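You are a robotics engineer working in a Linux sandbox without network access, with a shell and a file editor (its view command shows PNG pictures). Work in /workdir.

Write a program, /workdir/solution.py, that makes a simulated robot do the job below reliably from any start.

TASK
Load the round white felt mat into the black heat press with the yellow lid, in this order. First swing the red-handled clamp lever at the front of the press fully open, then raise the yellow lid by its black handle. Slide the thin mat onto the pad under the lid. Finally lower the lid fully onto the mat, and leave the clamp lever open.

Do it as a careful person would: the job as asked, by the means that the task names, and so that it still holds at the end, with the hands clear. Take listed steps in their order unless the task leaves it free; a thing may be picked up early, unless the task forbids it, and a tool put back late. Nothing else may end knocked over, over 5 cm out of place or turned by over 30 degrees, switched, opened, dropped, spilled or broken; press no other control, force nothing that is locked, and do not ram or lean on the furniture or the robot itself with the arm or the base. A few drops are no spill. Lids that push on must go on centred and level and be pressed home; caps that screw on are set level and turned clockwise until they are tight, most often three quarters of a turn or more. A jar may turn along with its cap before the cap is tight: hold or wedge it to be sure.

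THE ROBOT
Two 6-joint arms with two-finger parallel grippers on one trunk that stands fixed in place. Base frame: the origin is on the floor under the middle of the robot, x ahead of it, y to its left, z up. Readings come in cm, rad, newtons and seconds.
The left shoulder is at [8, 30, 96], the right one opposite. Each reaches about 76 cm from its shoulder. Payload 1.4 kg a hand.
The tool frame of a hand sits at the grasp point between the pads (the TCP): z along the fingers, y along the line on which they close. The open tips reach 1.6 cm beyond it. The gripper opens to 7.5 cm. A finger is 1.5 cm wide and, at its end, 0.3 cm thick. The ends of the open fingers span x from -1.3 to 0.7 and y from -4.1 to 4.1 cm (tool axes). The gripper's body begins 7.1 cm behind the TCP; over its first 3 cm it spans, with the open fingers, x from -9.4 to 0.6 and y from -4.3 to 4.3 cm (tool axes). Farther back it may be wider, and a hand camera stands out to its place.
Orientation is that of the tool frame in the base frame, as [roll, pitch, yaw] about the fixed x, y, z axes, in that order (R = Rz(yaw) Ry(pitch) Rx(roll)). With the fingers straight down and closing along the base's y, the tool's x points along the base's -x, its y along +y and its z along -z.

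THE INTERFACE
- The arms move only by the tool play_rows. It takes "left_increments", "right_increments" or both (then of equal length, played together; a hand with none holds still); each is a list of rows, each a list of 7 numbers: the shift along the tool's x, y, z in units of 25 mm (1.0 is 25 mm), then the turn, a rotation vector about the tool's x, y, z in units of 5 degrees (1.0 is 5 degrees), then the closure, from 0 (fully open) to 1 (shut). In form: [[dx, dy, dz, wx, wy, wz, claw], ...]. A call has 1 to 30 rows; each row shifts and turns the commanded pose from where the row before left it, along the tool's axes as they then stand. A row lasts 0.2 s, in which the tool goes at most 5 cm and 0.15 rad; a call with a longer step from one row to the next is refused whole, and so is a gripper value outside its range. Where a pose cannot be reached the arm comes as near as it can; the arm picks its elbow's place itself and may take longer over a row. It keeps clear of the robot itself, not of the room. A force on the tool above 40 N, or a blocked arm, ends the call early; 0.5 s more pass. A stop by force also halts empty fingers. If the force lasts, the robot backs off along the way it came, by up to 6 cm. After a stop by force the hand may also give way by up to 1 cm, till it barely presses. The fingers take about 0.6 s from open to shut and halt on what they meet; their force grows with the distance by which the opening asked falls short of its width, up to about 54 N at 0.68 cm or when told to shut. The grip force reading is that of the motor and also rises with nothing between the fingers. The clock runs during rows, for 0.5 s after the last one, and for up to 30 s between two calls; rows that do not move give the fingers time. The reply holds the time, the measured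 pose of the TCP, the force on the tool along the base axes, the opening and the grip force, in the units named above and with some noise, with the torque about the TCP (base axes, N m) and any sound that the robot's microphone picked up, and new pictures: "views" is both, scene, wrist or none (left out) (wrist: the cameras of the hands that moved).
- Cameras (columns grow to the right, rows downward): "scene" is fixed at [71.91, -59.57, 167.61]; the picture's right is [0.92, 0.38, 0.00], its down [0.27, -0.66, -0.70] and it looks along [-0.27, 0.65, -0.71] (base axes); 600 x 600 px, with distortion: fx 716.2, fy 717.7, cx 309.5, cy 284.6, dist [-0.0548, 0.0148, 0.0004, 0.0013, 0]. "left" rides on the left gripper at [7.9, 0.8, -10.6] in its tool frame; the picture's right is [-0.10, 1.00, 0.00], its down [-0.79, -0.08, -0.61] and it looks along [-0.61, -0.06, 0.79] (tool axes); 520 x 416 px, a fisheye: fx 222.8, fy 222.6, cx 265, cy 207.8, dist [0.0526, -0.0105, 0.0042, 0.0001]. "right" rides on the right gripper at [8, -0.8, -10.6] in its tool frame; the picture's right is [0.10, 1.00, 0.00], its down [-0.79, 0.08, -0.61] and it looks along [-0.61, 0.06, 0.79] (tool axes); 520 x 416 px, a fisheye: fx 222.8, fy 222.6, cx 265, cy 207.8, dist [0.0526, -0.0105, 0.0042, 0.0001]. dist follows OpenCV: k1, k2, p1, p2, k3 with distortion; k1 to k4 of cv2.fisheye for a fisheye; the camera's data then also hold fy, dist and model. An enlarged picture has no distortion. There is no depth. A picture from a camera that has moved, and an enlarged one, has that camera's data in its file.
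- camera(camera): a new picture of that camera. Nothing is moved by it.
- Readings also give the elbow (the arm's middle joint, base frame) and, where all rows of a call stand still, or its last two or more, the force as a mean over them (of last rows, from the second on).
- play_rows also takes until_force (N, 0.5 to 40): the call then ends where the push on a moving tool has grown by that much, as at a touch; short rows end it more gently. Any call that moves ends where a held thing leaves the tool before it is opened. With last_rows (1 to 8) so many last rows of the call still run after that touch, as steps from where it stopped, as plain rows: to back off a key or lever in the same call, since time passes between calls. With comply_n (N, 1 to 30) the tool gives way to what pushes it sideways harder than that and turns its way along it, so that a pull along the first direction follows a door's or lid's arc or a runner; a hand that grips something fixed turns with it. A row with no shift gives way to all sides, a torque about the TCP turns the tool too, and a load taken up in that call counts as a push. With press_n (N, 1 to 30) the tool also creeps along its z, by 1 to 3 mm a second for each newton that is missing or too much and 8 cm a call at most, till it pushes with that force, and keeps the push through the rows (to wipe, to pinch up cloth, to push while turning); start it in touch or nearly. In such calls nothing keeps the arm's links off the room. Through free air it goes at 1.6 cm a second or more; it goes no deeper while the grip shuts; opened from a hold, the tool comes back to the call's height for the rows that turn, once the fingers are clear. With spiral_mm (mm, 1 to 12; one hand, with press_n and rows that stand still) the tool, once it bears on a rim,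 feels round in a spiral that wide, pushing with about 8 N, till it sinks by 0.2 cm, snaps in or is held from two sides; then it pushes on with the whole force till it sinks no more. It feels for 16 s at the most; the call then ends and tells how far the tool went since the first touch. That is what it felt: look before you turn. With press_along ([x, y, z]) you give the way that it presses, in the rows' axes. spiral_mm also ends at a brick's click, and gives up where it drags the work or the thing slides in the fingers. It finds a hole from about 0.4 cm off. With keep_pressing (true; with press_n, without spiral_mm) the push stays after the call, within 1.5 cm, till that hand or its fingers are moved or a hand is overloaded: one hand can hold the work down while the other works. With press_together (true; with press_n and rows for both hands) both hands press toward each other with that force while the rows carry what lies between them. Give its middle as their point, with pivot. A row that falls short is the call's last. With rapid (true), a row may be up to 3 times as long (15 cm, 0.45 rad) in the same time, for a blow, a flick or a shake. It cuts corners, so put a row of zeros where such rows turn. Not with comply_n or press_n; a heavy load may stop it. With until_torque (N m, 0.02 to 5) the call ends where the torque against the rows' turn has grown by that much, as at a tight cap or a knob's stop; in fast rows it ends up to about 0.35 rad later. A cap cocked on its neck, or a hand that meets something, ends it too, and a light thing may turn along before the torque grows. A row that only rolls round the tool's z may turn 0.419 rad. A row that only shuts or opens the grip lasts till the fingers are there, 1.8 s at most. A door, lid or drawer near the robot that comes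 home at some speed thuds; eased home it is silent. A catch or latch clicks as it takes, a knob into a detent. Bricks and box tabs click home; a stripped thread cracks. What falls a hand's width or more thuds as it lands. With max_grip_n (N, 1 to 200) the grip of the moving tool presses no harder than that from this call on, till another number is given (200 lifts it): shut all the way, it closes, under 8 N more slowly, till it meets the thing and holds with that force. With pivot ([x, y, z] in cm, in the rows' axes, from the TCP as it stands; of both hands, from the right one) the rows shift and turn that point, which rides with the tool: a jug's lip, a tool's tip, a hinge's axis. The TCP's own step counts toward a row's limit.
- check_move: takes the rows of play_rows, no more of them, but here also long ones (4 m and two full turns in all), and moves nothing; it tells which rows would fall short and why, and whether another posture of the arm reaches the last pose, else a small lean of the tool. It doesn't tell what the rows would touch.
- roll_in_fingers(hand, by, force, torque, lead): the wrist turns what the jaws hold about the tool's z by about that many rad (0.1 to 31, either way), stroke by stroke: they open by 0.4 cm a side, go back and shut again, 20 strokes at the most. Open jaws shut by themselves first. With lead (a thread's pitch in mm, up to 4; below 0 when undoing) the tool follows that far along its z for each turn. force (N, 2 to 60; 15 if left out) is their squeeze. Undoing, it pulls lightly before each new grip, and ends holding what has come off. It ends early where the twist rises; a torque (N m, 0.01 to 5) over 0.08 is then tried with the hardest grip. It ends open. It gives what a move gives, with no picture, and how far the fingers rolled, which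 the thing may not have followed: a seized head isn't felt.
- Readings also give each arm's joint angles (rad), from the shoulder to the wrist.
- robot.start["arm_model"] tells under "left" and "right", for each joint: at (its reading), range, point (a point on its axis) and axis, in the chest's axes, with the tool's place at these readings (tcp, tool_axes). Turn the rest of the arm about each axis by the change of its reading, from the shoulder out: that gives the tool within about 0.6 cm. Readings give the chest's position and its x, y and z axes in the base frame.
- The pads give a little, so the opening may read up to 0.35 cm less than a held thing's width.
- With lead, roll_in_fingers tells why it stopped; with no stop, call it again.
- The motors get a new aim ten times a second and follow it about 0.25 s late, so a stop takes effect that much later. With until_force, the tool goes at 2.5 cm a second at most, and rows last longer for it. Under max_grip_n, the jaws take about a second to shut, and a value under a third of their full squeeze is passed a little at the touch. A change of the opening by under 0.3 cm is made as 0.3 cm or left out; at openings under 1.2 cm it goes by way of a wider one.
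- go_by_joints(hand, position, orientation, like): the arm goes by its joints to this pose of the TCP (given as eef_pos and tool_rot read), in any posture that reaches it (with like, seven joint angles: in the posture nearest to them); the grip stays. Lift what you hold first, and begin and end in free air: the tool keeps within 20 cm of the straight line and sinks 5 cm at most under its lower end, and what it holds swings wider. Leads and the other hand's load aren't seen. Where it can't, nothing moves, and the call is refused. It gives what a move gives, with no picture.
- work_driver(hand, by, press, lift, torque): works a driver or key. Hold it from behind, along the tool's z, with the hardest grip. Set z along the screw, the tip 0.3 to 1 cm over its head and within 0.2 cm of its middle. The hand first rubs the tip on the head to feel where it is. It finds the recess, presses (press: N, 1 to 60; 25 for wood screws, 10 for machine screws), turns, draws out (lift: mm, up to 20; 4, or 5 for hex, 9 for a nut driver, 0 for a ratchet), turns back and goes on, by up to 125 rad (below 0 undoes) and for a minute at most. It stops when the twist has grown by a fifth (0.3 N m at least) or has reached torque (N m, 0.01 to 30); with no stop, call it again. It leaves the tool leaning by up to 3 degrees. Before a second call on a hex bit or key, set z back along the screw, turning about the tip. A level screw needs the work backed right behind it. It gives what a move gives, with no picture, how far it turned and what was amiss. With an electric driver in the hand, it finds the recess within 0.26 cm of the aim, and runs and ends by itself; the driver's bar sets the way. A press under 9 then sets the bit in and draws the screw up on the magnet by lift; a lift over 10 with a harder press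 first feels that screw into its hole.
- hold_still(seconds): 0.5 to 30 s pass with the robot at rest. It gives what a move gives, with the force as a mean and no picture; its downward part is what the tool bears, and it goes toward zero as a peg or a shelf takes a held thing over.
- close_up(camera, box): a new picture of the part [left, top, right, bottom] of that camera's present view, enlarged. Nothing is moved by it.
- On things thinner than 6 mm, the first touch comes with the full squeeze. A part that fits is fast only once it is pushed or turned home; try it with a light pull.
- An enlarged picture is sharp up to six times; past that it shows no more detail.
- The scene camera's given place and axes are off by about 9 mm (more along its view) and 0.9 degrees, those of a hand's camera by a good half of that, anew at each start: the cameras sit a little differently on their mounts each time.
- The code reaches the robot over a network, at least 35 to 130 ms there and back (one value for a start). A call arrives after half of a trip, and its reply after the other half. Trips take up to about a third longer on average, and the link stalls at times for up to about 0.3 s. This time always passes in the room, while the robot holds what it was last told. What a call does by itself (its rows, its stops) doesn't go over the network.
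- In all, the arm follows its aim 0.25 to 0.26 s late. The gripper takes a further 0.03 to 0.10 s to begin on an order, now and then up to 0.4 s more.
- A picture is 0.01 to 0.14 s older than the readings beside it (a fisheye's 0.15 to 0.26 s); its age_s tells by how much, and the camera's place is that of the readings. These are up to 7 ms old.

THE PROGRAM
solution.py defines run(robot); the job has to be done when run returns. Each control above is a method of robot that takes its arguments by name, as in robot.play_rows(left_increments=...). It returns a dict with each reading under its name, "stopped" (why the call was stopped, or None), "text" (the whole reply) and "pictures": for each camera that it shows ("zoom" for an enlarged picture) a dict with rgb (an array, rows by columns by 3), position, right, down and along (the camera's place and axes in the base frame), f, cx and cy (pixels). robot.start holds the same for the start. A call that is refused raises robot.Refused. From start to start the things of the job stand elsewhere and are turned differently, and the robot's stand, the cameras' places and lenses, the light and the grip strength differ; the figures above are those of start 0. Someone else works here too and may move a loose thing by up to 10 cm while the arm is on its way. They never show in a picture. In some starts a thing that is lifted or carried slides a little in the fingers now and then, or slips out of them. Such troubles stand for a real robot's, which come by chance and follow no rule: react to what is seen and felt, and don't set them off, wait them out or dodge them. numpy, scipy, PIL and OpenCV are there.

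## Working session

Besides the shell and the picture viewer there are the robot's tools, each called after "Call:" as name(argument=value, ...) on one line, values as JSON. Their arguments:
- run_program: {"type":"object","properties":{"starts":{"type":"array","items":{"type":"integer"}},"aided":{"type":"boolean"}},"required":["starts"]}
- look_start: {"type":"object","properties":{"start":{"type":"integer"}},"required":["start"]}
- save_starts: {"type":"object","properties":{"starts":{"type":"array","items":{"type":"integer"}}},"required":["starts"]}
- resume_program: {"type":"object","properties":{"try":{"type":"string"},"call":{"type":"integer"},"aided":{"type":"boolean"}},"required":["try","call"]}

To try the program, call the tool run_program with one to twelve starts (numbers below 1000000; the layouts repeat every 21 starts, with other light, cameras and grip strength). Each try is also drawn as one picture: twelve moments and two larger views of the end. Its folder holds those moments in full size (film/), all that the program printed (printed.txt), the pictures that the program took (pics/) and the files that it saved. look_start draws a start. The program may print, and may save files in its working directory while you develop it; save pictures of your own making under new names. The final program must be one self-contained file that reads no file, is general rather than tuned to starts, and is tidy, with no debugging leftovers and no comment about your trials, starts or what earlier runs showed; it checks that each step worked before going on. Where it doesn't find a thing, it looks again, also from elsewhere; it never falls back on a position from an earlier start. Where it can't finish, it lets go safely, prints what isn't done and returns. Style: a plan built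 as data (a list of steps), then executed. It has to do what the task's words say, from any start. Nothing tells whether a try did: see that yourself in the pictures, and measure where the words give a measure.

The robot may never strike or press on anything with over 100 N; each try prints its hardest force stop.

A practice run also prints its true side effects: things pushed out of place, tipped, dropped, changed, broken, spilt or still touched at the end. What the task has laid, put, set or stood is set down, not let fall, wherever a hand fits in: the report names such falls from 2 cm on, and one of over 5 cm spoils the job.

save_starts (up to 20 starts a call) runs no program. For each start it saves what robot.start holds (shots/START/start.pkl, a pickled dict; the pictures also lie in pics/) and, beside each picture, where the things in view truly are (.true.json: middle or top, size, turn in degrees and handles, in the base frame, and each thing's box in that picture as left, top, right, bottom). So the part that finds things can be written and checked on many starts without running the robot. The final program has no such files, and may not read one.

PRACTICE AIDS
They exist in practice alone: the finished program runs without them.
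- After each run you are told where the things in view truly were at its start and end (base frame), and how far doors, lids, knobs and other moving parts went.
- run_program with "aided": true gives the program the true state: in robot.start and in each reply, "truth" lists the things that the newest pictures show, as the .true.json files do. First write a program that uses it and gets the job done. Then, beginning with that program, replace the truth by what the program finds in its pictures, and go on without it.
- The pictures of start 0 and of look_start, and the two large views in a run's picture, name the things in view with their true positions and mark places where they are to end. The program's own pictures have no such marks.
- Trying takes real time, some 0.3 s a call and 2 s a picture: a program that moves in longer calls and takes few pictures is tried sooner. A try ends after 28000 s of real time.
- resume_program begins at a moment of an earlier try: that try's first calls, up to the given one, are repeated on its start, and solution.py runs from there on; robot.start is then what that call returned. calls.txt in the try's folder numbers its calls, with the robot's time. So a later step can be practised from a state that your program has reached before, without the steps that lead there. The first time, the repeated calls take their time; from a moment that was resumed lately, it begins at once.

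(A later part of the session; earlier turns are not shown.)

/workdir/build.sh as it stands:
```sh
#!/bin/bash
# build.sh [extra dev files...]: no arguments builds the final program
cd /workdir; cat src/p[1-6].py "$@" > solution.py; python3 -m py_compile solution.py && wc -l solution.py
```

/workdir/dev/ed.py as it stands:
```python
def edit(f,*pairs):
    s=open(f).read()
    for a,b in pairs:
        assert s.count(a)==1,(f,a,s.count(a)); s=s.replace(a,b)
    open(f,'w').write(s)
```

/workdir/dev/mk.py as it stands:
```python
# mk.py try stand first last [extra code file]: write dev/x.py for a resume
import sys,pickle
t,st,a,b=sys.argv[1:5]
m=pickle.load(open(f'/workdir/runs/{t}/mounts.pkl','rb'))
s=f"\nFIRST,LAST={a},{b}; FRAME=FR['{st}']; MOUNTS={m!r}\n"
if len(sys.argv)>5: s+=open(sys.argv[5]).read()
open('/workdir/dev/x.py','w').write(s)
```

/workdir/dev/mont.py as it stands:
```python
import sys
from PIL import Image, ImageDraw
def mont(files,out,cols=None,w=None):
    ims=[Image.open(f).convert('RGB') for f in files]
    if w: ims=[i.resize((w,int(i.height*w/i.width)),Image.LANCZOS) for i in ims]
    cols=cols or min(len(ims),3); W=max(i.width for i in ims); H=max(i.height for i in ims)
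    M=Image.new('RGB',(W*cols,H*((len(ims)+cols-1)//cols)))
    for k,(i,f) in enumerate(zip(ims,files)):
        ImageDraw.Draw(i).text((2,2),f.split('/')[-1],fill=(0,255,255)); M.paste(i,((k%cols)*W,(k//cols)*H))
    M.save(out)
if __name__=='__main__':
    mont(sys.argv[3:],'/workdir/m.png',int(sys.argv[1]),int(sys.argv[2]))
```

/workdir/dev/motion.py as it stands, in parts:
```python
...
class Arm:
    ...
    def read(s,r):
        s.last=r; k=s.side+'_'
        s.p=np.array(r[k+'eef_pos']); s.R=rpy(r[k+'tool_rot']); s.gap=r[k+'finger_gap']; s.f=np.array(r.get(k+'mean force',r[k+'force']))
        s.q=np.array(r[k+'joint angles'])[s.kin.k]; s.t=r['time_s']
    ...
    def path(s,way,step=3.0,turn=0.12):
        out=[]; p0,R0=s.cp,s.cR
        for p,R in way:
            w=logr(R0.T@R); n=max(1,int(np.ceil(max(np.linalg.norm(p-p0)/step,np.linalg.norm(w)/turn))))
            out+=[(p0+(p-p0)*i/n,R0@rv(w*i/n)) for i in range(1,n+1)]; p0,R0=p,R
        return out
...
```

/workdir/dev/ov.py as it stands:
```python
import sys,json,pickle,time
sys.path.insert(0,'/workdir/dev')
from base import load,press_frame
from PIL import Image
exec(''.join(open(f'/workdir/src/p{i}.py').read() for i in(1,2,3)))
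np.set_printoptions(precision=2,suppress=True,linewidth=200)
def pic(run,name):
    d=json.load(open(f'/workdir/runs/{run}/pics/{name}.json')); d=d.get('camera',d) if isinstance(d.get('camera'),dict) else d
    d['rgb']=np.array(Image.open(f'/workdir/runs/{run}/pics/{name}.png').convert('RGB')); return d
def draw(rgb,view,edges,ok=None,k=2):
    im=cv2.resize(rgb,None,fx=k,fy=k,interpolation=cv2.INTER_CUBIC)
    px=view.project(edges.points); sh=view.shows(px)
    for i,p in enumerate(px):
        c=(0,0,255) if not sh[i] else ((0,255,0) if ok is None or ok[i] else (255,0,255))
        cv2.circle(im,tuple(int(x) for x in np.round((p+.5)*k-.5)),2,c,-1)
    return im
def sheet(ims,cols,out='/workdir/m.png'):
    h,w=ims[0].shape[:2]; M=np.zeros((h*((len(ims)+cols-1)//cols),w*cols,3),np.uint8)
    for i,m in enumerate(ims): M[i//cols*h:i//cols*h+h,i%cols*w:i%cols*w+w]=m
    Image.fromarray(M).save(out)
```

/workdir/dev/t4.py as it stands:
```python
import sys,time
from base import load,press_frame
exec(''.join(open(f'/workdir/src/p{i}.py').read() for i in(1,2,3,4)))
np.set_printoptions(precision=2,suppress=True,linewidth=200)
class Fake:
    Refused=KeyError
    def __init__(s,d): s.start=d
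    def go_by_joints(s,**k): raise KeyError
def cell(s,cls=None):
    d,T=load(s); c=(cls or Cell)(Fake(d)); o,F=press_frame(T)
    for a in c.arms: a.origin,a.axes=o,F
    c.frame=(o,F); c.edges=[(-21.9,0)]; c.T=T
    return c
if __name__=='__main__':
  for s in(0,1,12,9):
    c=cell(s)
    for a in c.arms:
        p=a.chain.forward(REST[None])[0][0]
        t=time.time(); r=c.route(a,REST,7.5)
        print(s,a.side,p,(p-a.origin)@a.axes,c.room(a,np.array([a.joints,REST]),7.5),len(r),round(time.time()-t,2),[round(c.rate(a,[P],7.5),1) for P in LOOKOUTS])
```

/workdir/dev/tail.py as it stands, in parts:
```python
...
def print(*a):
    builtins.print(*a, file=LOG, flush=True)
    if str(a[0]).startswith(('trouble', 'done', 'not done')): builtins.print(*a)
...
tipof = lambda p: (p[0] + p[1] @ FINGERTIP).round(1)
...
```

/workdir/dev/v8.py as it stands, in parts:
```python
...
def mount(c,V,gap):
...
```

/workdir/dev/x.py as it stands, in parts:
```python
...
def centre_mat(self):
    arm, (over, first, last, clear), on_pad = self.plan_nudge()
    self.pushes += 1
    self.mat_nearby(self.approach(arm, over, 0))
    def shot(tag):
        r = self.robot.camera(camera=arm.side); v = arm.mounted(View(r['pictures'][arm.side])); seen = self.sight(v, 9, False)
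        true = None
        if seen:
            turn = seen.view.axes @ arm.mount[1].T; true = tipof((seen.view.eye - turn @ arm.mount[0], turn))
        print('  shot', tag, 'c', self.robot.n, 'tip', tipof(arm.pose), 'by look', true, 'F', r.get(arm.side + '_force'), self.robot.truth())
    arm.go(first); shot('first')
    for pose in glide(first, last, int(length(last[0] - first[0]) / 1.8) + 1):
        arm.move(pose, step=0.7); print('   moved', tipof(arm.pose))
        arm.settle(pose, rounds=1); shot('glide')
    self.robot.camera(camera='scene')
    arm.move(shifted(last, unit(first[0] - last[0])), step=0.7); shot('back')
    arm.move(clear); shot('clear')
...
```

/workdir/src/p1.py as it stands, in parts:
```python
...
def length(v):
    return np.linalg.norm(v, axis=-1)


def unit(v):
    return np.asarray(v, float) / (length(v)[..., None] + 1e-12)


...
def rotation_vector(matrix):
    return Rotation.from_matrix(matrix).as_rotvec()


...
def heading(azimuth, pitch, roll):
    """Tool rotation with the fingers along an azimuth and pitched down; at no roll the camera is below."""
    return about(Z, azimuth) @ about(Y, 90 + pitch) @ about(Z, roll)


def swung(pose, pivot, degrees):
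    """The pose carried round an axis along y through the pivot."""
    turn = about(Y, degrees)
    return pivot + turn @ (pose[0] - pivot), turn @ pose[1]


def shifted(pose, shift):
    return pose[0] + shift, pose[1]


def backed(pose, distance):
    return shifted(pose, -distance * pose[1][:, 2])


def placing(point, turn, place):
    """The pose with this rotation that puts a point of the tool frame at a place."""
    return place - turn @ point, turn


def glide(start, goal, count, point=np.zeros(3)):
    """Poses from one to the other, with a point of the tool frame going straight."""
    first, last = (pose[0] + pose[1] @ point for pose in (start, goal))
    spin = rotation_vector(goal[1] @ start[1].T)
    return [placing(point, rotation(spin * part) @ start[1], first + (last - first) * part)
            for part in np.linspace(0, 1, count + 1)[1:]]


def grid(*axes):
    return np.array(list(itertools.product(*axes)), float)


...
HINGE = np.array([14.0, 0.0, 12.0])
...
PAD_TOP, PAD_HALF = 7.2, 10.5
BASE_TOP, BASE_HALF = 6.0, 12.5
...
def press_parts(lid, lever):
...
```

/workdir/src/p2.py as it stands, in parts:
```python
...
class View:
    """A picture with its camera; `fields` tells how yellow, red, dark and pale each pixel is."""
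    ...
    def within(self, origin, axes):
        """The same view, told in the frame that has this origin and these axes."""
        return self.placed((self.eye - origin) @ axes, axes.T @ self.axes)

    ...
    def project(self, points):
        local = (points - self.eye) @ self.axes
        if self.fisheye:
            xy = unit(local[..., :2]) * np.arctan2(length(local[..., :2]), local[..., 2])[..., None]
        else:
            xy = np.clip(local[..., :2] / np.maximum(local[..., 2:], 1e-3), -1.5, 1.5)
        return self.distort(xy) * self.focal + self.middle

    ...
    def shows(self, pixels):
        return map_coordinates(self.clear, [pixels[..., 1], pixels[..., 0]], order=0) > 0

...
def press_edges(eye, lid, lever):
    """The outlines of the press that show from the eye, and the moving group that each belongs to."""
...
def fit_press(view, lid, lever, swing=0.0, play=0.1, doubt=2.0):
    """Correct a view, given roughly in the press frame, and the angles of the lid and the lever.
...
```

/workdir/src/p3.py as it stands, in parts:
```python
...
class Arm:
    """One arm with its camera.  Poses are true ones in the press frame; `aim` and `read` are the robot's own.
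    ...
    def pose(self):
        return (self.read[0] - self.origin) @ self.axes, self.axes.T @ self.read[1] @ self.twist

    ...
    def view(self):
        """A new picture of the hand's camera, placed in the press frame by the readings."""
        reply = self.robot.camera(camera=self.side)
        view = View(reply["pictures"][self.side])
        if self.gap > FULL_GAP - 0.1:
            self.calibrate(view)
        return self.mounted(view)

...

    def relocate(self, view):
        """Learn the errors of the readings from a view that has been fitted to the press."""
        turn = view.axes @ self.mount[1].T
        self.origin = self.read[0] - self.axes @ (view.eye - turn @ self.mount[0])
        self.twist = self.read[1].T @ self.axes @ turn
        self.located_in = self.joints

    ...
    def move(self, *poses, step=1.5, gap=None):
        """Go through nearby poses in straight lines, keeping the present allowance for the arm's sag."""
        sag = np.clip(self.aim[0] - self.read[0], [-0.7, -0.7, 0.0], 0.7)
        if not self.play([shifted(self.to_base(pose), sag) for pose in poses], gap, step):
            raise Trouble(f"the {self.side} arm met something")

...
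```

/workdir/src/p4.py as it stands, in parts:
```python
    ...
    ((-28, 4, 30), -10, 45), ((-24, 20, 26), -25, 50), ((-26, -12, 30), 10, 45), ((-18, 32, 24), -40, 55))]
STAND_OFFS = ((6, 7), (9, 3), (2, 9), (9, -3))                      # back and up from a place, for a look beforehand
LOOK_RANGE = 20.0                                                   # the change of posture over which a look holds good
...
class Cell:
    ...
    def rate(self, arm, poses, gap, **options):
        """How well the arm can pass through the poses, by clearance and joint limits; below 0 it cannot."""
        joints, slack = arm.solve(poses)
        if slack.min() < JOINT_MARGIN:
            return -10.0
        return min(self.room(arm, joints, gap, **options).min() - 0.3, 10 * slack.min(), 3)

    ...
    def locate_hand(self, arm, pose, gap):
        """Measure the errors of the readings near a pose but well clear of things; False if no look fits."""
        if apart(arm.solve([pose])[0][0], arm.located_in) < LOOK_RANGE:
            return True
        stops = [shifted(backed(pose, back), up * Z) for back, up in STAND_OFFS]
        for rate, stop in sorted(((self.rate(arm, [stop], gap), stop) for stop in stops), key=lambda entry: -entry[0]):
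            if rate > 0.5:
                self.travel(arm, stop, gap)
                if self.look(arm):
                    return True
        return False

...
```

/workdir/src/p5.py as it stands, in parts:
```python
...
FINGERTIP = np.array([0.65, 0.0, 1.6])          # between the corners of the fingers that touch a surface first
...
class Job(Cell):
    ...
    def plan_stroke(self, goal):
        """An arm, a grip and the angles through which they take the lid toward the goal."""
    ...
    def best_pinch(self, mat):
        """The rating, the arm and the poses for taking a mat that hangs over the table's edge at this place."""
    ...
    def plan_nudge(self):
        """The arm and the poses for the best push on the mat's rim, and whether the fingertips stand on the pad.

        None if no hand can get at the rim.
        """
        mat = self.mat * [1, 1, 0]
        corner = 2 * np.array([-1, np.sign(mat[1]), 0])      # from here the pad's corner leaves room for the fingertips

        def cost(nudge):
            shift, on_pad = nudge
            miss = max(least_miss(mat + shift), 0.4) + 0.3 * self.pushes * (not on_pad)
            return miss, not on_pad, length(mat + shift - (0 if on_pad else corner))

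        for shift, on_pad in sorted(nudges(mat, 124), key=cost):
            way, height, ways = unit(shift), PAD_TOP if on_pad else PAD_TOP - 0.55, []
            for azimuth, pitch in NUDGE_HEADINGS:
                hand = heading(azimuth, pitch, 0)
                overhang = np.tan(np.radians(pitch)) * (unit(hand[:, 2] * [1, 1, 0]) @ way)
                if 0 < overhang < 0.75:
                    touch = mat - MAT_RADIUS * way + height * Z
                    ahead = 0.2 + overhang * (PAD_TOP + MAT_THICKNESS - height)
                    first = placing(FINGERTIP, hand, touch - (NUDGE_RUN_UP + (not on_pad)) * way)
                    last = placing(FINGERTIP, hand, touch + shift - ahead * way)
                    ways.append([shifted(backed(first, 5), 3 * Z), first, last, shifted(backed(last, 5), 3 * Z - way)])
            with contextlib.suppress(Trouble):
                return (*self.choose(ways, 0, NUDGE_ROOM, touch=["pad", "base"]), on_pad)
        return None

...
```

Call:
resume_program(try="045_start40", call=153, aided=true)

```text
start 40: the program ran to its end; ended at 261 s after 36 calls; force stops 1, the hardest at 40 N; side effects: none; picture: runs/046_start40/film.png
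truly, at the start (base frame, cm): heat press clamp lever middle [60.5, -14.4, 95.8], turned to -0.0 degrees (shut 0.0, open 65.0); heat press lid middle [70.7, -4.3, 89.9], turned to -0.0 degrees (shut 0.0, open 65.0); felt slipmat middle [48.4, 9.5, 80.1], turned -145.0 degrees; board wiper middle [37.5, 23.3, 81.5], turned 135.0 degrees; heat press temperature knob middle [63.3, -18.0, 83.7], turned to -0.0 degrees (shut -135.0, open 135.0); desk fan speed dial middle [57.6, 25.1, 84.7], turned to 0.0 degrees (shut 0.0, open 120.0); sprung clamp tongue middle [61.9, -13.1, 90.0], slid to 0.22 (shut 0.0, open 0.5); desk fan middle [62.6, 30.0, 99.9], turned -45.0 degrees; desk fan vanes middle [59.6, 27.1, 106.5], turned to 0.0 degrees (shut 0.0, open 180.0); fan cord middle [67.1, 45.6, 83.8]; fan plug middle [68.5, 50.1, 97.0], turned -45.0 degrees; heat press middle [72.8, -2.1, 88.0], turned -45.0 degrees
truly, at the end (base frame, cm): heat press clamp lever middle [55.5, -19.4, 89.3], turned to 65.0 degrees (shut 0.0, open 65.0); heat press lid middle [73.8, -1.2, 102.4], turned to 55.5 degrees (shut 0.0, open 65.0); felt slipmat middle [67.5, -4.3, 87.3], turned -169.0 degrees; heat press pad top [70.7, -4.2, 87.2], turned -45.0 degrees; heat press middle [72.8, -2.1, 88.0], turned -45.0 degrees; board wiper middle [37.5, 23.3, 81.5], turned 135.0 degrees; desk fan speed dial middle [57.6, 25.1, 84.7], turned to 0.0 degrees (shut 0.0, open 120.0); heat press temperature knob middle [63.3, -18.0, 83.7], turned to 0.0 degrees (shut -135.0, open 135.0); sprung clamp tongue middle [69.0, -6.0, 112.9], slid to -0.0 (shut 0.0, open 0.5); desk fan middle [62.6, 30.0, 99.9], turned -45.0 degrees; desk fan vanes middle [59.6, 27.1, 106.5], turned to 0.0 degrees (shut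 0.0, open 180.0); fan cord middle [67.1, 45.6, 83.8]
truly, parts that move: heat press clamp lever turns from 0 (shut) to 65 (open) degrees: -0 at the start, -0 to 65 on the way, 65 at the end; heat press lid turns from 0 (shut) to 65 (open) degrees: -0 at the start, -0 to 56 on the way, 55.5 at the end; heat press temperature knob turns from -135 (shut) to 135 (open) degrees: -0 at the start, -0 to -0 on the way, 0 at the end; desk fan speed dial turns from 0 (shut) to 120 (open) degrees: 0 at the start, 0 to 0 on the way, 0 at the end; sprung clamp tongue slides from 0 (shut) to 5 (open) mm: 2.2 at the start, -0 to 2.2 on the way, -0 at the end; desk fan vanes turns from 0 (shut) to 180 (open) degrees: 0 at the start, 0 to 0 on the way, 0 at the end; heat press switch turns from -18 (shut) to 18 (open) degrees: -18 at the start, -18 to -18 on the way, -18 at the end
```

```bash
cd /workdir; cut -c1-190 runs/046_start40/log.txt | head -30; ls runs/046_start40/pics/*.png | sed 's/.*\///' | tr '\n' ' '; python3 dev/mont.py 4 500 $(ls runs/046_start40/pics/*_right.png | tail -8 | head -6) runs/045_start15/pics/068_right.png runs/045_start15/pics/070_right.png
```

```text
  look c6 r [-9.1 16.3 13.7](-65,12) fit 0.76 0.72 0.00 lid 55.5 lever 65.0 org [70.8 -4.2 79.9] tw [ 0.1 -0.6 -0.3]
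  look c7 r [-9.1 16.3 13.7](-65,13) fit 0.75 0.73 0.00 lid 55.5 lever 65.0 org [70.8 -4.2 79.9] tw [-0.  -0.7 -0.3]
  mat [-2.39  7.1   7.5 ] TRUE lever=65.0 lid=55.8 mat=[-2.6  7.3  7.3] tilt=0
slide the mat to the middle of the pad
  nudge right (-60,36) [-3.5 17.7  6.6] [-2.8 11.4  6.6] outside
  look c9 r [-9.6 28.4 15. ](-62,37) fit 0.79 0.82 0.91 lid 55.9 lever 65.0 org [71.1 -4.4 80.5] tw [ 0.2  0.2 -0.5]
  look c11 r [-6.2 22.3 14.9](-60,35) fit 0.77 0.90 0.70 lid 56.0 lever 65.0 org [71.2 -4.7 80.2] tw [-0.3 -0.3 -0.3]
  near [-2.58  7.53  7.5 ] TRUE lever=65.0 lid=55.8 mat=[-2.6  7.3  7.3] tilt=0
  shot first c 18 tip [-3.4 17.7  6.6] by look [-3.5 17.5  6.5] F None TRUE lever=65.0 lid=55.8 mat=[-2.6  7.3  7.3] tilt=0
   moved [-3.4 16.4  6.9]
  shot glide c 21 tip [-3.2 16.2  6.5] by look [-3.3 16.   6.4] F None TRUE lever=65.0 lid=55.8 mat=[-2.4  6.7  7.7] tilt=5
   moved [-3.3 14.6  6.3]
  shot glide c 24 tip [-3.1 14.5  7. ] by look [-3.3 14.2  7.3] F None TRUE lever=65.0 lid=55.7 mat=[-2.4  4.9  7.3] tilt=0
   moved [-2.9 13.1  7.1]
  shot glide c 27 tip [-2.9 13.1  7. ] by look None F None TRUE lever=65.0 lid=55.7 mat=[-2.3  3.7  7.6] tilt=2
   moved [-2.7 11.4  7.3]
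  shot glide c 30 tip [-2.7 11.4  7.2] by look [-2.9 10.7  7.1] F None TRUE lever=65.0 lid=55.6 mat=[-2.3  2.2  7.4] tilt=1
  shot back c 33 tip [-2.9 11.9  7. ] by look [-3.1 10.8  6.9] F None TRUE lever=65.0 lid=55.5 mat=[-2.3  2.2  7.3] tilt=0
  shot clear c 35 tip [-5.2 16.1 11.4] by look [-5.2 15.8 11.3] F None TRUE lever=65.0 lid=55.5 mat=[-2.3  2.2  7.3] tilt=0
  -> c35 t=260.3 Fmax=14 lid=55.8 held=None
  look c36 r [-5.7 16.6 12.8](-61,37) fit 0.74 0.85 0.45 lid 55.7 lever 65.0 org [71.1 -4.4 80.3] tw [ 0.3  0.  -0.3]
  mat [-2.21  2.11  7.5 ] TRUE lever=65.0 lid=55.5 mat=[-2.3  2.2  7.3] tilt=0
[Step(name='slide the mat to the middle of the pad', act=<function centre_mat at 0x7f032b8f59e0>, check=<function <lambda> at 0x7f032b8f4220>, tries=1, back=3)]
181_left.png 182_right.png 183_scene.png 186_right.png 187_right.png 189_right.png 191_right.png 199_right.png 202_right.png 205_right.png 208_right.png 212_right.png 213_scene.png 215_right.png 217_right.png 218_right.png 
```

View /workdir/m.png

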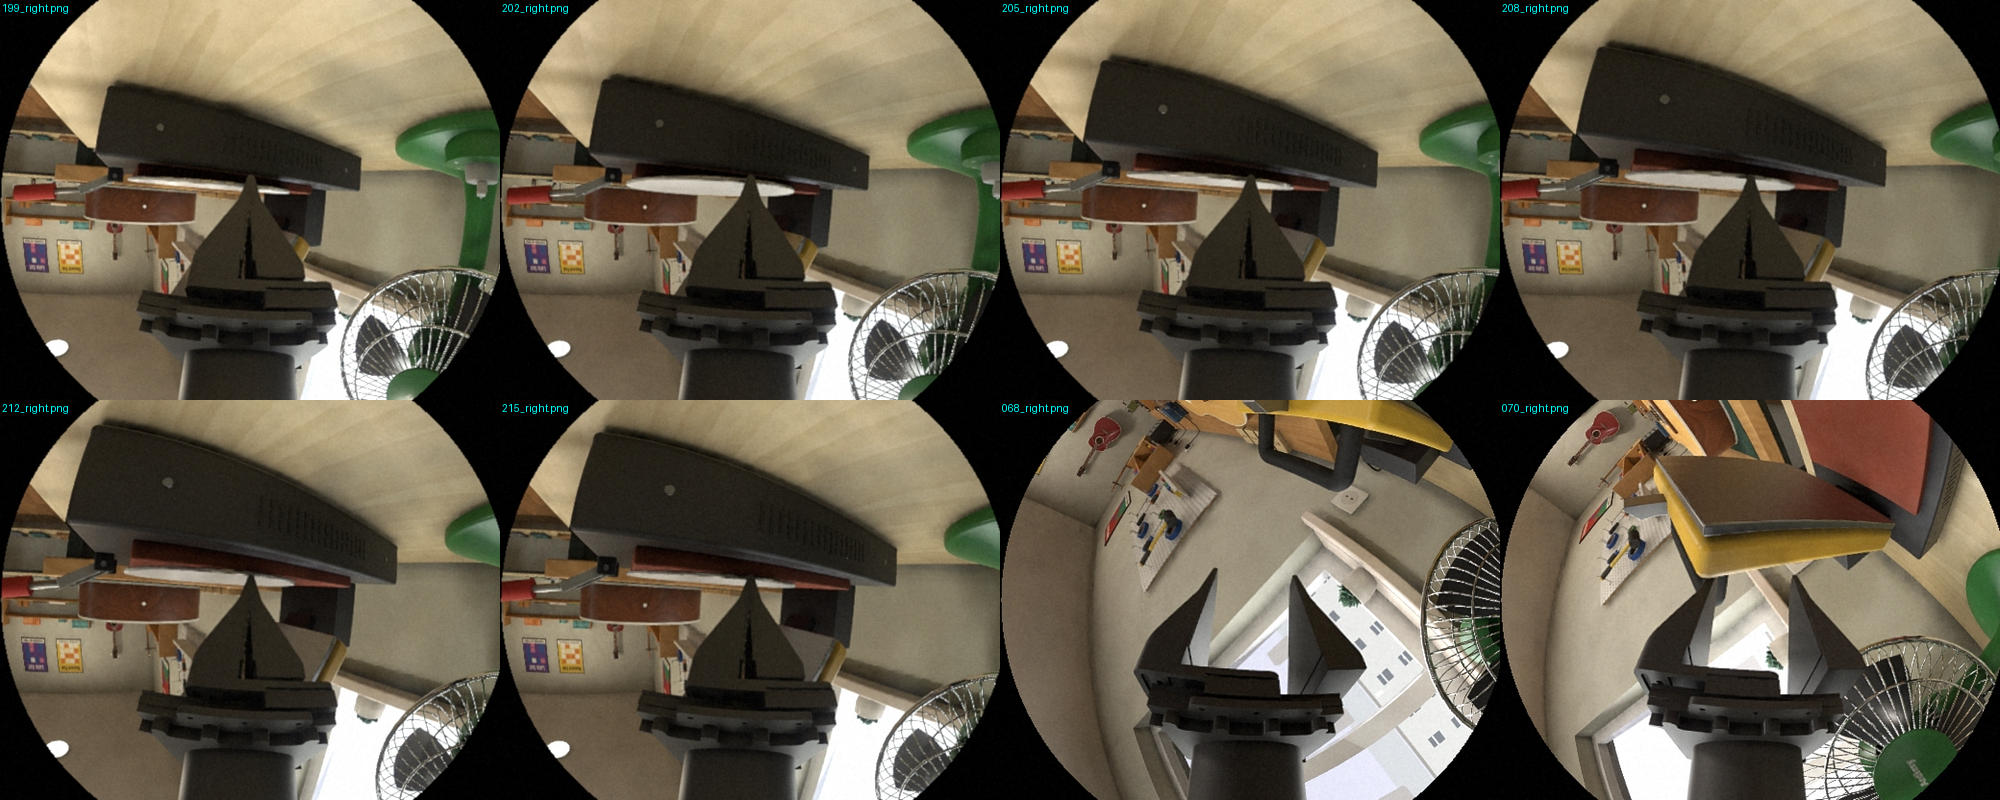

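```bash
cd /workdir; python3 - <<'E'
import sys; sys.path.insert(0,'/workdir/dev')
from ed import edit
edit('/workdir/src/p3.py',
('''    def relocate(self, view):
''','''    def coverage(self, pose, points):
        """The share of the points that the camera has well within its picture from this pose."""
        rays = unit(((points - pose[0]) @ pose[1] - self.mount[0]) @ self.mount[1])
        return np.mean((rays[:, 2] > 0.55) & (np.abs(rays[:, 1]) < 0.75))

    def relocate(self, view):
'''))
E
cd dev; cat > x6.py <<'E'
from t4 import *
exec(open('/workdir/src/p5.py').read())
SO=((6,7),(9,3),(2,9),(9,-3),(14,0),(7,0))
def show(tag,c,arm,pose,gap):
    marks=grid([-12,0,12],[-11,0,11],[6])
    marks=np.vstack([marks,[swung((p,np.eye(3)),HINGE,c.lid)[0] for p in grid([-10,0,10],[-10,10],[10])]])
    stops=[shifted(backed(pose,b),u*Z) for b,u in SO]
    print(tag,arm.side[0],'%.1f/%.2f |'%(c.rate(arm,[pose],gap),arm.coverage(pose,marks)),'  '.join('%5.1f/%.2f'%(c.rate(arm,[p],gap),arm.coverage(p,marks)) for p in stops))
for s in (0,1,9):
    c=cell(s,Job); c.lever=65
    for lid,goal in ((0,58),(25,58),(48,58),(55,0),(8,0)):
        c.lid=lid; arm,g,ang=c.plan_stroke(goal); show('%d lid %2d'%(s,lid),c,arm,backed(swung(g,HINGE,lid),5),5.2)
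    c.lid=54
    r,arm,poses=c.best_pinch(np.array([-18,24,.3])); show('%d pinch '%s,c,arm,poses[0],7.5)
    for m in ((-2,7),(-2,2.3)):
        c.mat=np.array([*m,7.5]); a,P,on=c.plan_nudge(); show('%d nudge '%s,c,a,P[0],0)
    for a in c.arms: show('%d draw  '%s,c,a,backed(placing(FINGERTIP,heading(0,68,0),np.array([-7,26,.3])),7),3)
E
python3 x6.py
```

```text
0 lid  0 r 1.4/1.00 |   2.2/0.67    1.4/1.00    3.0/0.40   -0.3/1.00  -10.0/1.00    1.9/1.00
0 lid 25 l 1.4/0.53 |   3.0/0.33    3.0/0.53    3.0/0.07    3.0/0.80    3.0/0.67    3.0/0.60
0 lid 48 l 1.4/0.53 |   3.0/0.47    3.0/0.53    3.0/0.27    3.0/0.60    3.0/0.60    3.0/0.60
0 lid 55 l 0.9/0.53 |   3.0/0.53    3.0/0.53    1.0/0.40    0.4/0.73    3.0/0.67    1.3/0.60
0 lid  8 r 1.4/0.93 |   2.2/0.53    1.5/0.87    3.0/0.40    1.5/1.00  -10.0/1.00    2.0/0.93
0 pinch  r 3.0/0.60 |   3.0/0.80    3.0/0.73    3.0/0.80    3.0/0.67    2.7/0.73    3.0/0.73
0 nudge  r 3.0/1.00 |   0.6/1.00    3.0/1.00  -10.0/1.00    3.0/1.00    2.3/1.00    3.0/1.00
0 nudge  r 3.0/1.00 |   3.0/1.00    3.0/1.00    3.0/0.93    3.0/1.00    2.5/1.00    3.0/1.00
0 draw   r 3.0/0.53 |   2.5/0.73    3.0/0.80    2.8/0.73    3.0/0.67    3.0/0.87    3.0/0.67
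0 draw   l 3.0/0.67 | -10.0/0.87  -10.0/0.87  -10.0/0.87    1.4/0.73  -10.0/0.87    1.0/0.80
1 lid  0 r 1.3/1.00 |   2.2/0.87    1.6/1.00    3.0/0.47   -0.3/1.00  -10.0/1.00    2.0/1.00
1 lid 25 l 1.4/0.53 |   3.0/0.33    3.0/0.47    3.0/0.07    3.0/0.80    3.0/0.67    3.0/0.60
1 lid 48 l 1.4/0.53 |   3.0/0.40    3.0/0.53    3.0/0.27    3.0/0.60    3.0/0.60    3.0/0.60
1 lid 55 l 1.2/0.53 |   3.0/0.47    3.0/0.53    3.0/0.40    2.8/0.60    3.0/0.60    3.0/0.60
1 lid  8 r 1.3/0.93 |   2.2/0.73    1.6/0.93    3.0/0.47    1.6/1.00  -10.0/1.00    2.0/1.00
1 pinch  r 3.0/0.73 |   3.0/0.87    3.0/0.87    3.0/0.87    3.0/0.73    3.0/0.87    3.0/0.73
1 nudge  r 3.0/1.00 | -10.0/1.00    3.0/1.00  -10.0/1.00    3.0/1.00    3.0/1.00    3.0/1.00
1 nudge  r 3.0/1.00 | -10.0/1.00    1.1/1.00  -10.0/1.00    3.0/1.00  -10.0/1.00    3.0/1.00
1 draw   r 2.7/0.60 | -10.0/0.87  -10.0/0.87  -10.0/0.73    3.0/0.73  -10.0/0.87    2.4/0.67
1 draw   l 3.0/0.67 | -10.0/0.87  -10.0/0.87  -10.0/0.87    1.9/0.80  -10.0/0.93    1.4/0.80
9 lid  0 r 1.3/1.00 | -10.0/0.80  -10.0/1.00    1.5/0.47  -10.0/1.00  -10.0/1.00  -10.0/1.00
9 lid 25 r 1.4/0.67 | -10.0/0.53  -10.0/0.60    1.7/0.27  -10.0/0.80  -10.0/0.80  -10.0/0.73
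9 lid 48 r 1.4/0.60 |   1.4/0.53    0.9/0.60    2.1/0.53    0.9/0.73  -10.0/0.73    1.2/0.67
9 lid 55 r 1.4/0.60 | -10.0/0.60    2.5/0.60  -10.0/0.53    2.9/0.73    1.0/0.73    3.0/0.60
9 lid  8 r 1.4/0.93 | -10.0/0.53  -10.0/0.87    1.6/0.47  -10.0/1.00  -10.0/1.00  -10.0/1.00
9 pinch  r 3.0/0.73 | -10.0/0.87  -10.0/0.87    0.9/0.87    2.3/0.73  -10.0/0.87    2.0/0.73
9 nudge  r 3.0/1.00 | -10.0/1.00  -10.0/1.00    0.7/1.00    1.7/1.00  -10.0/1.00    1.6/1.00
9 nudge  r 3.0/1.00 |   2.8/1.00    2.6/1.00    3.0/0.93    3.0/1.00    0.7/1.00    3.0/1.00
9 draw   r 3.0/0.53 |   3.0/0.87    3.0/0.87    3.0/0.73    3.0/0.67    3.0/0.87    3.0/0.67
9 draw   l -10.0/0.67 | -10.0/0.87  -10.0/0.87  -10.0/0.87  -10.0/0.80  -10.0/0.93  -10.0/0.87
```

```bash
cd /workdir/dev; cat > x7.py <<'E'
from ov import *
fr=(np.array([52,-53,80.]),np.eye(3))
ims=[]
for n in ('068_right','070_right'):
    P=pic('045_start15',n); v=View(P).within(*fr)
    marks=grid([-12,0,12],[-11,0,11],[6])
    marks=np.vstack([marks,[swung((p,np.eye(3)),HINGE,50)[0] for p in grid([-10,0,10],[-10,10],[10])]])
    rays=unit((marks-v.eye)@v.axes); print(v.eye,v.axes[:,2]); print(rays[:,1:].T)
    for lid in (49.7,50.3):
      for doubt in (.4,2):
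        s=fit_press(v,lid,65,9,.3,doubt); e,g=press_edges(s.view.eye,lid,65); sh=s.view.shows(s.view.project(e.points))
        print(lid,doubt,s.view.eye-v.eye,np.degrees(rotation_vector(s.view.axes@v.axes.T)),'fit %.2f'%s.fit,sh.sum(),(sh&(g==None)).sum())
E
python3 x7.py
```

```text
[-12.31  20.18  38.77] [ 0.79 -0.57  0.23]
[[-0.97 -0.95 -0.87 -0.87 -0.84 -0.74 -0.74 -0.68 -0.57 -0.72 -0.67 -0.73 -0.6  -0.71 -0.55]
 [ 0.23  0.11 -0.06  0.43  0.34  0.21  0.58  0.51  0.41  0.68  0.65  0.67  0.56  0.65  0.5 ]]
49.7 0.4 [ 0.18 -0.1   1.13] [-2.69 -3.05 -0.89] fit 0.69 198 21
49.7 2 [-0.15 -0.41 -0.11] [-2.38 -7.38 -1.24] fit 0.75 175 20
50.3 0.4 [ 0.21 -0.17  1.18] [-2.53 -3.28 -0.63] fit 0.67 198 21
50.3 2 [ 0.1  -0.41  0.14] [-2.39 -6.86 -1.23] fit 0.76 175 20
[-10.92  19.3   26.35] [ 0.8  -0.57  0.18]
[[-0.94 -0.96 -0.9  -0.8  -0.77 -0.66 -0.62 -0.54 -0.39 -0.48 -0.14 -0.55 -0.28 -0.56 -0.32]
 [ 0.35  0.23  0.01  0.59  0.54  0.4   0.74  0.71  0.61  0.77  0.97  0.83  0.9   0.82  0.76]]
49.7 0.4 [-0.23  0.41  0.49] [-2.11  6.71  0.49] fit 0.84 243 77
49.7 2 [-0.    0.42  0.89] [-2.38  7.92  0.65] fit 0.78 243 75
50.3 0.4 [-0.1   0.36  0.67] [-2.02  7.    0.47] fit 0.82 242 76
50.3 2 [0.13 0.43 1.1 ] [-2.3   8.34  0.62] fit 0.77 242 74
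```

```bash
cd /workdir; python3 - <<'E'
import sys; sys.path.insert(0,'/workdir/dev')
from ed import edit
edit('/workdir/src/p3.py',("(rays[:, 2] > 0.55) & (np.abs(rays[:, 1]) < 0.75)","(rays[:, 2] > 0.55) & (np.abs(rays[:, 1]) < 0.65)"))
edit('/workdir/src/p4.py',
("STAND_OFFS = ((6, 7), (9, 3), (2, 9), (9, -3))                      #","STAND_OFFS = ((9, 3), (9, -3), (6, 7), (7, 0), (3, 6))              #"),
('''        stops = [shifted(backed(pose, back), up * Z) for back, up in STAND_OFFS]
        for rate, stop in sorted(((self.rate(arm, [stop], gap), stop) for stop in stops), key=lambda entry: -entry[0]):
            if rate > 0.5:
''','''        parts = np.array([part.centre for part in press_parts(self.lid, self.lever)])
        stops = [shifted(backed(pose, back), up * Z) for back, up in STAND_OFFS]
        rated = [(self.rate(arm, [stop], gap), arm.coverage(stop, parts), stop) for stop in stops]
        for rate, coverage, stop in sorted(rated, key=lambda entry: -entry[0] * entry[1]):
            if rate > 0.5 and coverage > 0.4:
'''))
edit('/workdir/src/p5.py',
("""            way, height, ways = unit(shift), PAD_TOP if on_pad else PAD_TOP - 0.55, []
""","""            way, ways = unit(shift), []
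            height = PAD_TOP if on_pad else max(PAD_TOP - 0.65 - 0.15 * self.pushes, BASE_TOP + 0.2)
"""),
("""            for pose in glide(first, last, int(length(last[0] - first[0]) / 1.8) + 1):
                arm.move(pose, step=0.7)
                arm.settle(pose, rounds=1)
""","""            for pose in glide(first, last, int(length(last[0] - first[0]) / 0.9) + 1) + [last]:
                arm.settle(pose, rounds=1)
"""))
E
cd dev; sed -i 's/^SO=.*/SO=STAND_OFFS/; s/^    marks=np.vstack.*/    marks=np.array([p.centre for p in press_parts(c.lid,65)])/' x6.py; python3 x6.py | grep -v "^1 "; cd ..; cat > dev/y.py <<'E'
_settle = Arm.settle
def settle(a, pose, rounds=4, within=0.15):
    _settle(a, pose, rounds, within)
    if rounds == 1: print('    tip', tipof(a.pose), 'for', tipof(pose), 'aim-read', (a.aim[0] - a.read[0]).round(1))
Arm.settle = settle
E
python3 dev/mk.py 045_start40 B 6 7 dev/y.py; ./build.sh dev/tail.py dev/x.py
```

```text
0 lid  0 r 1.4/0.87 |   1.4/0.80   -0.3/1.00    2.2/0.33    1.9/0.93    2.9/0.40
0 lid 25 l 1.4/0.60 |   3.0/0.53    3.0/0.60    3.0/0.20    3.0/0.60    3.0/0.27
0 lid 48 l 1.4/0.60 |   3.0/0.53    3.0/0.60    3.0/0.33    3.0/0.60    3.0/0.47
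0 lid 55 l 0.9/0.60 |   3.0/0.60    0.4/0.60    3.0/0.53    1.3/0.60    3.0/0.60
0 lid  8 r 1.4/0.67 |   1.5/0.60    1.5/0.93    2.2/0.40    2.0/0.73    2.9/0.47
0 pinch  r 3.0/0.27 |   3.0/0.40    3.0/0.27    3.0/0.47    3.0/0.27    3.0/0.40
0 nudge  r 3.0/1.00 |   3.0/1.00    3.0/1.00    0.8/1.00    3.0/1.00    2.9/1.00
0 nudge  r 3.0/1.00 |   3.0/1.00    3.0/1.00    3.0/1.00    3.0/1.00    3.0/1.00
0 draw   r 3.0/0.27 |   3.0/0.53    3.0/0.40    2.5/0.53    3.0/0.47    3.0/0.47
0 draw   l 3.0/0.27 | -10.0/0.60    1.4/0.47  -10.0/0.60    1.0/0.47  -10.0/0.53
9 lid  0 r 1.3/1.00 | -10.0/0.87  -10.0/1.00  -10.0/0.40  -10.0/1.00    1.1/0.47
9 lid 25 r 1.4/0.60 | -10.0/0.60  -10.0/0.60  -10.0/0.33  -10.0/0.60    1.4/0.40
9 lid 48 r 1.4/0.60 |   0.9/0.60    0.9/0.60    1.4/0.47    1.2/0.60    1.9/0.47
9 lid 55 r 1.4/0.60 |   2.5/0.60    2.9/0.60  -10.0/0.47    3.0/0.60    1.4/0.53
9 lid  8 r 1.4/0.73 | -10.0/0.60  -10.0/0.93  -10.0/0.40  -10.0/0.80    1.2/0.47
9 pinch  r 3.0/0.27 | -10.0/0.53    2.3/0.40  -10.0/0.53    2.0/0.40    1.6/0.53
9 nudge  r 3.0/1.00 | -10.0/1.00    1.7/1.00  -10.0/1.00    1.7/1.00    1.5/1.00
9 nudge  r 3.0/1.00 |   2.6/1.00    3.0/1.00    2.8/1.00    3.0/1.00    3.0/1.00
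9 draw   r 3.0/0.27 |   3.0/0.53    3.0/0.47    3.0/0.53    3.0/0.47    3.0/0.53
9 draw   l -10.0/0.27 | -10.0/0.67  -10.0/0.47  -10.0/0.67  -10.0/0.47  -10.0/0.53
1503 solution.py
```

Call:
resume_program(try="045_start40", call=153, aided=true)

```text
start 40: the program ran to its end; ended at 279 s after 47 calls; force stops 0; side effects: none; picture: runs/047_start40/film.png
truly, at the start (base frame, cm): heat press clamp lever middle [60.5, -14.4, 95.8], turned to -0.0 degrees (shut 0.0, open 65.0); heat press lid middle [70.7, -4.3, 89.9], turned to -0.0 degrees (shut 0.0, open 65.0); felt slipmat middle [48.4, 9.5, 80.1], turned -145.0 degrees; board wiper middle [37.5, 23.3, 81.5], turned 135.0 degrees; heat press temperature knob middle [63.3, -18.0, 83.7], turned to -0.0 degrees (shut -135.0, open 135.0); desk fan speed dial middle [57.6, 25.1, 84.7], turned to 0.0 degrees (shut 0.0, open 120.0); sprung clamp tongue middle [61.9, -13.1, 90.0], slid to 0.22 (shut 0.0, open 0.5); desk fan middle [62.6, 30.0, 99.9], turned -45.0 degrees; desk fan vanes middle [59.6, 27.1, 106.5], turned to 0.0 degrees (shut 0.0, open 180.0); fan cord middle [67.1, 45.6, 83.8]; fan plug middle [68.5, 50.1, 97.0], turned -45.0 degrees; heat press middle [72.8, -2.1, 88.0], turned -45.0 degrees
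truly, at the end (base frame, cm): heat press clamp lever middle [55.5, -19.4, 89.3], turned to 65.0 degrees (shut 0.0, open 65.0); heat press lid middle [73.7, -1.2, 102.4], turned to 55.4 degrees (shut 0.0, open 65.0); felt slipmat middle [70.7, -4.3, 87.3], turned -172.0 degrees; heat press pad top [70.7, -4.2, 87.2], turned -45.0 degrees; heat press temperature knob middle [63.3, -18.0, 83.7], turned to 0.0 degrees (shut -135.0, open 135.0); heat press middle [72.8, -2.1, 88.0], turned -45.0 degrees; sprung clamp tongue middle [68.9, -6.0, 112.8], slid to -0.0 (shut 0.0, open 0.5); board wiper middle [37.5, 23.3, 81.5], turned 135.0 degrees; heat press switch middle [66.7, -21.7, 83.1], turned to -18.0 degrees (shut -18.0, open 18.0); desk fan speed dial middle [57.6, 25.1, 84.7], turned to 0.0 degrees (shut 0.0, open 120.0); desk fan vanes middle [59.6, 27.1, 106.5], turned to 0.0 degrees (shut 0.0, open 180.0); desk fan middle [62.6, 30.0, 99.9], turned -45.0 degrees
truly, parts that move: heat press clamp lever turns from 0 (shut) to 65 (open) degrees: -0 at the start, -0 to 65 on the way, 65 at the end; heat press lid turns from 0 (shut) to 65 (open) degrees: -0 at the start, -0 to 55.8 on the way, 55.4 at the end; heat press temperature knob turns from -135 (shut) to 135 (open) degrees: -0 at the start, -0 to -0 on the way, 0 at the end; desk fan speed dial turns from 0 (shut) to 120 (open) degrees: 0 at the start, 0 to 0 on the way, 0 at the end; sprung clamp tongue slides from 0 (shut) to 5 (open) mm: 2.2 at the start, -0 to 2.2 on the way, -0 at the end; desk fan vanes turns from 0 (shut) to 180 (open) degrees: 0 at the start, 0 to 0 on the way, 0 at the end; heat press switch turns from -18 (shut) to 18 (open) degrees: -18 at the start, -18 to -18 on the way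, -18 at the end
```

```bash
cd /workdir; cut -c1-150 runs/047_start40/log.txt | grep -v "look c"
```

```text
  mat [-2.39  7.1   7.5 ] TRUE lever=65.0 lid=55.8 mat=[-2.6  7.3  7.3] tilt=0
slide the mat to the middle of the pad
  nudge right (-60,36) [-3.5 17.7  6.6] [-2.8 11.5  6.6] outside
  near [-2.6   7.58  7.5 ] TRUE lever=65.0 lid=55.8 mat=[-2.6  7.3  7.3] tilt=0
    tip [-3.5 16.8  6.3] for [-3.4 16.9  6.6] aim-read [ 0.2 -0.   0.4]
    tip [-3.3 16.1  6.8] for [-3.3 16.   6.6] aim-read [ 0.2 -0.2  0.2]
    tip [-3.1 15.   6.8] for [-3.2 15.1  6.6] aim-read [ 0.1 -0.2 -0.1]
    tip [-3.  14.3  6.7] for [-3.1 14.2  6.6] aim-read [ 0.1 -0.3 -0.3]
    tip [-3.1 13.2  6.9] for [-3.  13.3  6.6] aim-read [ 0.1 -0.2 -0.6]
    tip [-2.7 12.5  6.8] for [-2.9 12.4  6.6] aim-read [ 0.1 -0.4 -0.9]
    tip [-2.5 11.7  6.9] for [-2.8 11.5  6.6] aim-read [ 0.  -0.8 -1.3]
    tip [-2.7 11.5  6.6] for [-2.8 11.5  6.6] aim-read [-0.1 -0.9 -1.3]
  -> c31 t=260.8 Fmax=16 lid=55.8 held=None
  mat [-2.52  1.93  7.5 ] TRUE lever=65.0 lid=55.6 mat=[-2.5  2.   7.3] tilt=0
slide the mat to the middle of the pad
  nudge right (-70,36) [-10.    8.2   7.2] [-7.1  5.7  7.2] pad
  near [-2.48  1.97  7.5 ] TRUE lever=65.0 lid=55.6 mat=[-2.5  2.   7.3] tilt=0
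  wiped to [-7.2  6.   7.7] for [-7.1  5.7  7.2]
  -> c46 t=278.4 Fmax=11 lid=55.8 held=None
  mat [ 0.18 -0.25  7.5 ] TRUE lever=65.0 lid=55.4 mat=[-0.  -0.1  7.3] tilt=0
[]
```

```bash
cd /workdir; python3 - <<'E'
import sys; sys.path.insert(0,'/workdir/dev')
from ed import edit
edit('/workdir/src/p4.py',("key=lambda entry: -entry[0] * entry[1])","key=lambda entry: -entry[0] / 20 - entry[1])"))
E
./build.sh dev/tail.py
```

```text
1496 solution.py
```

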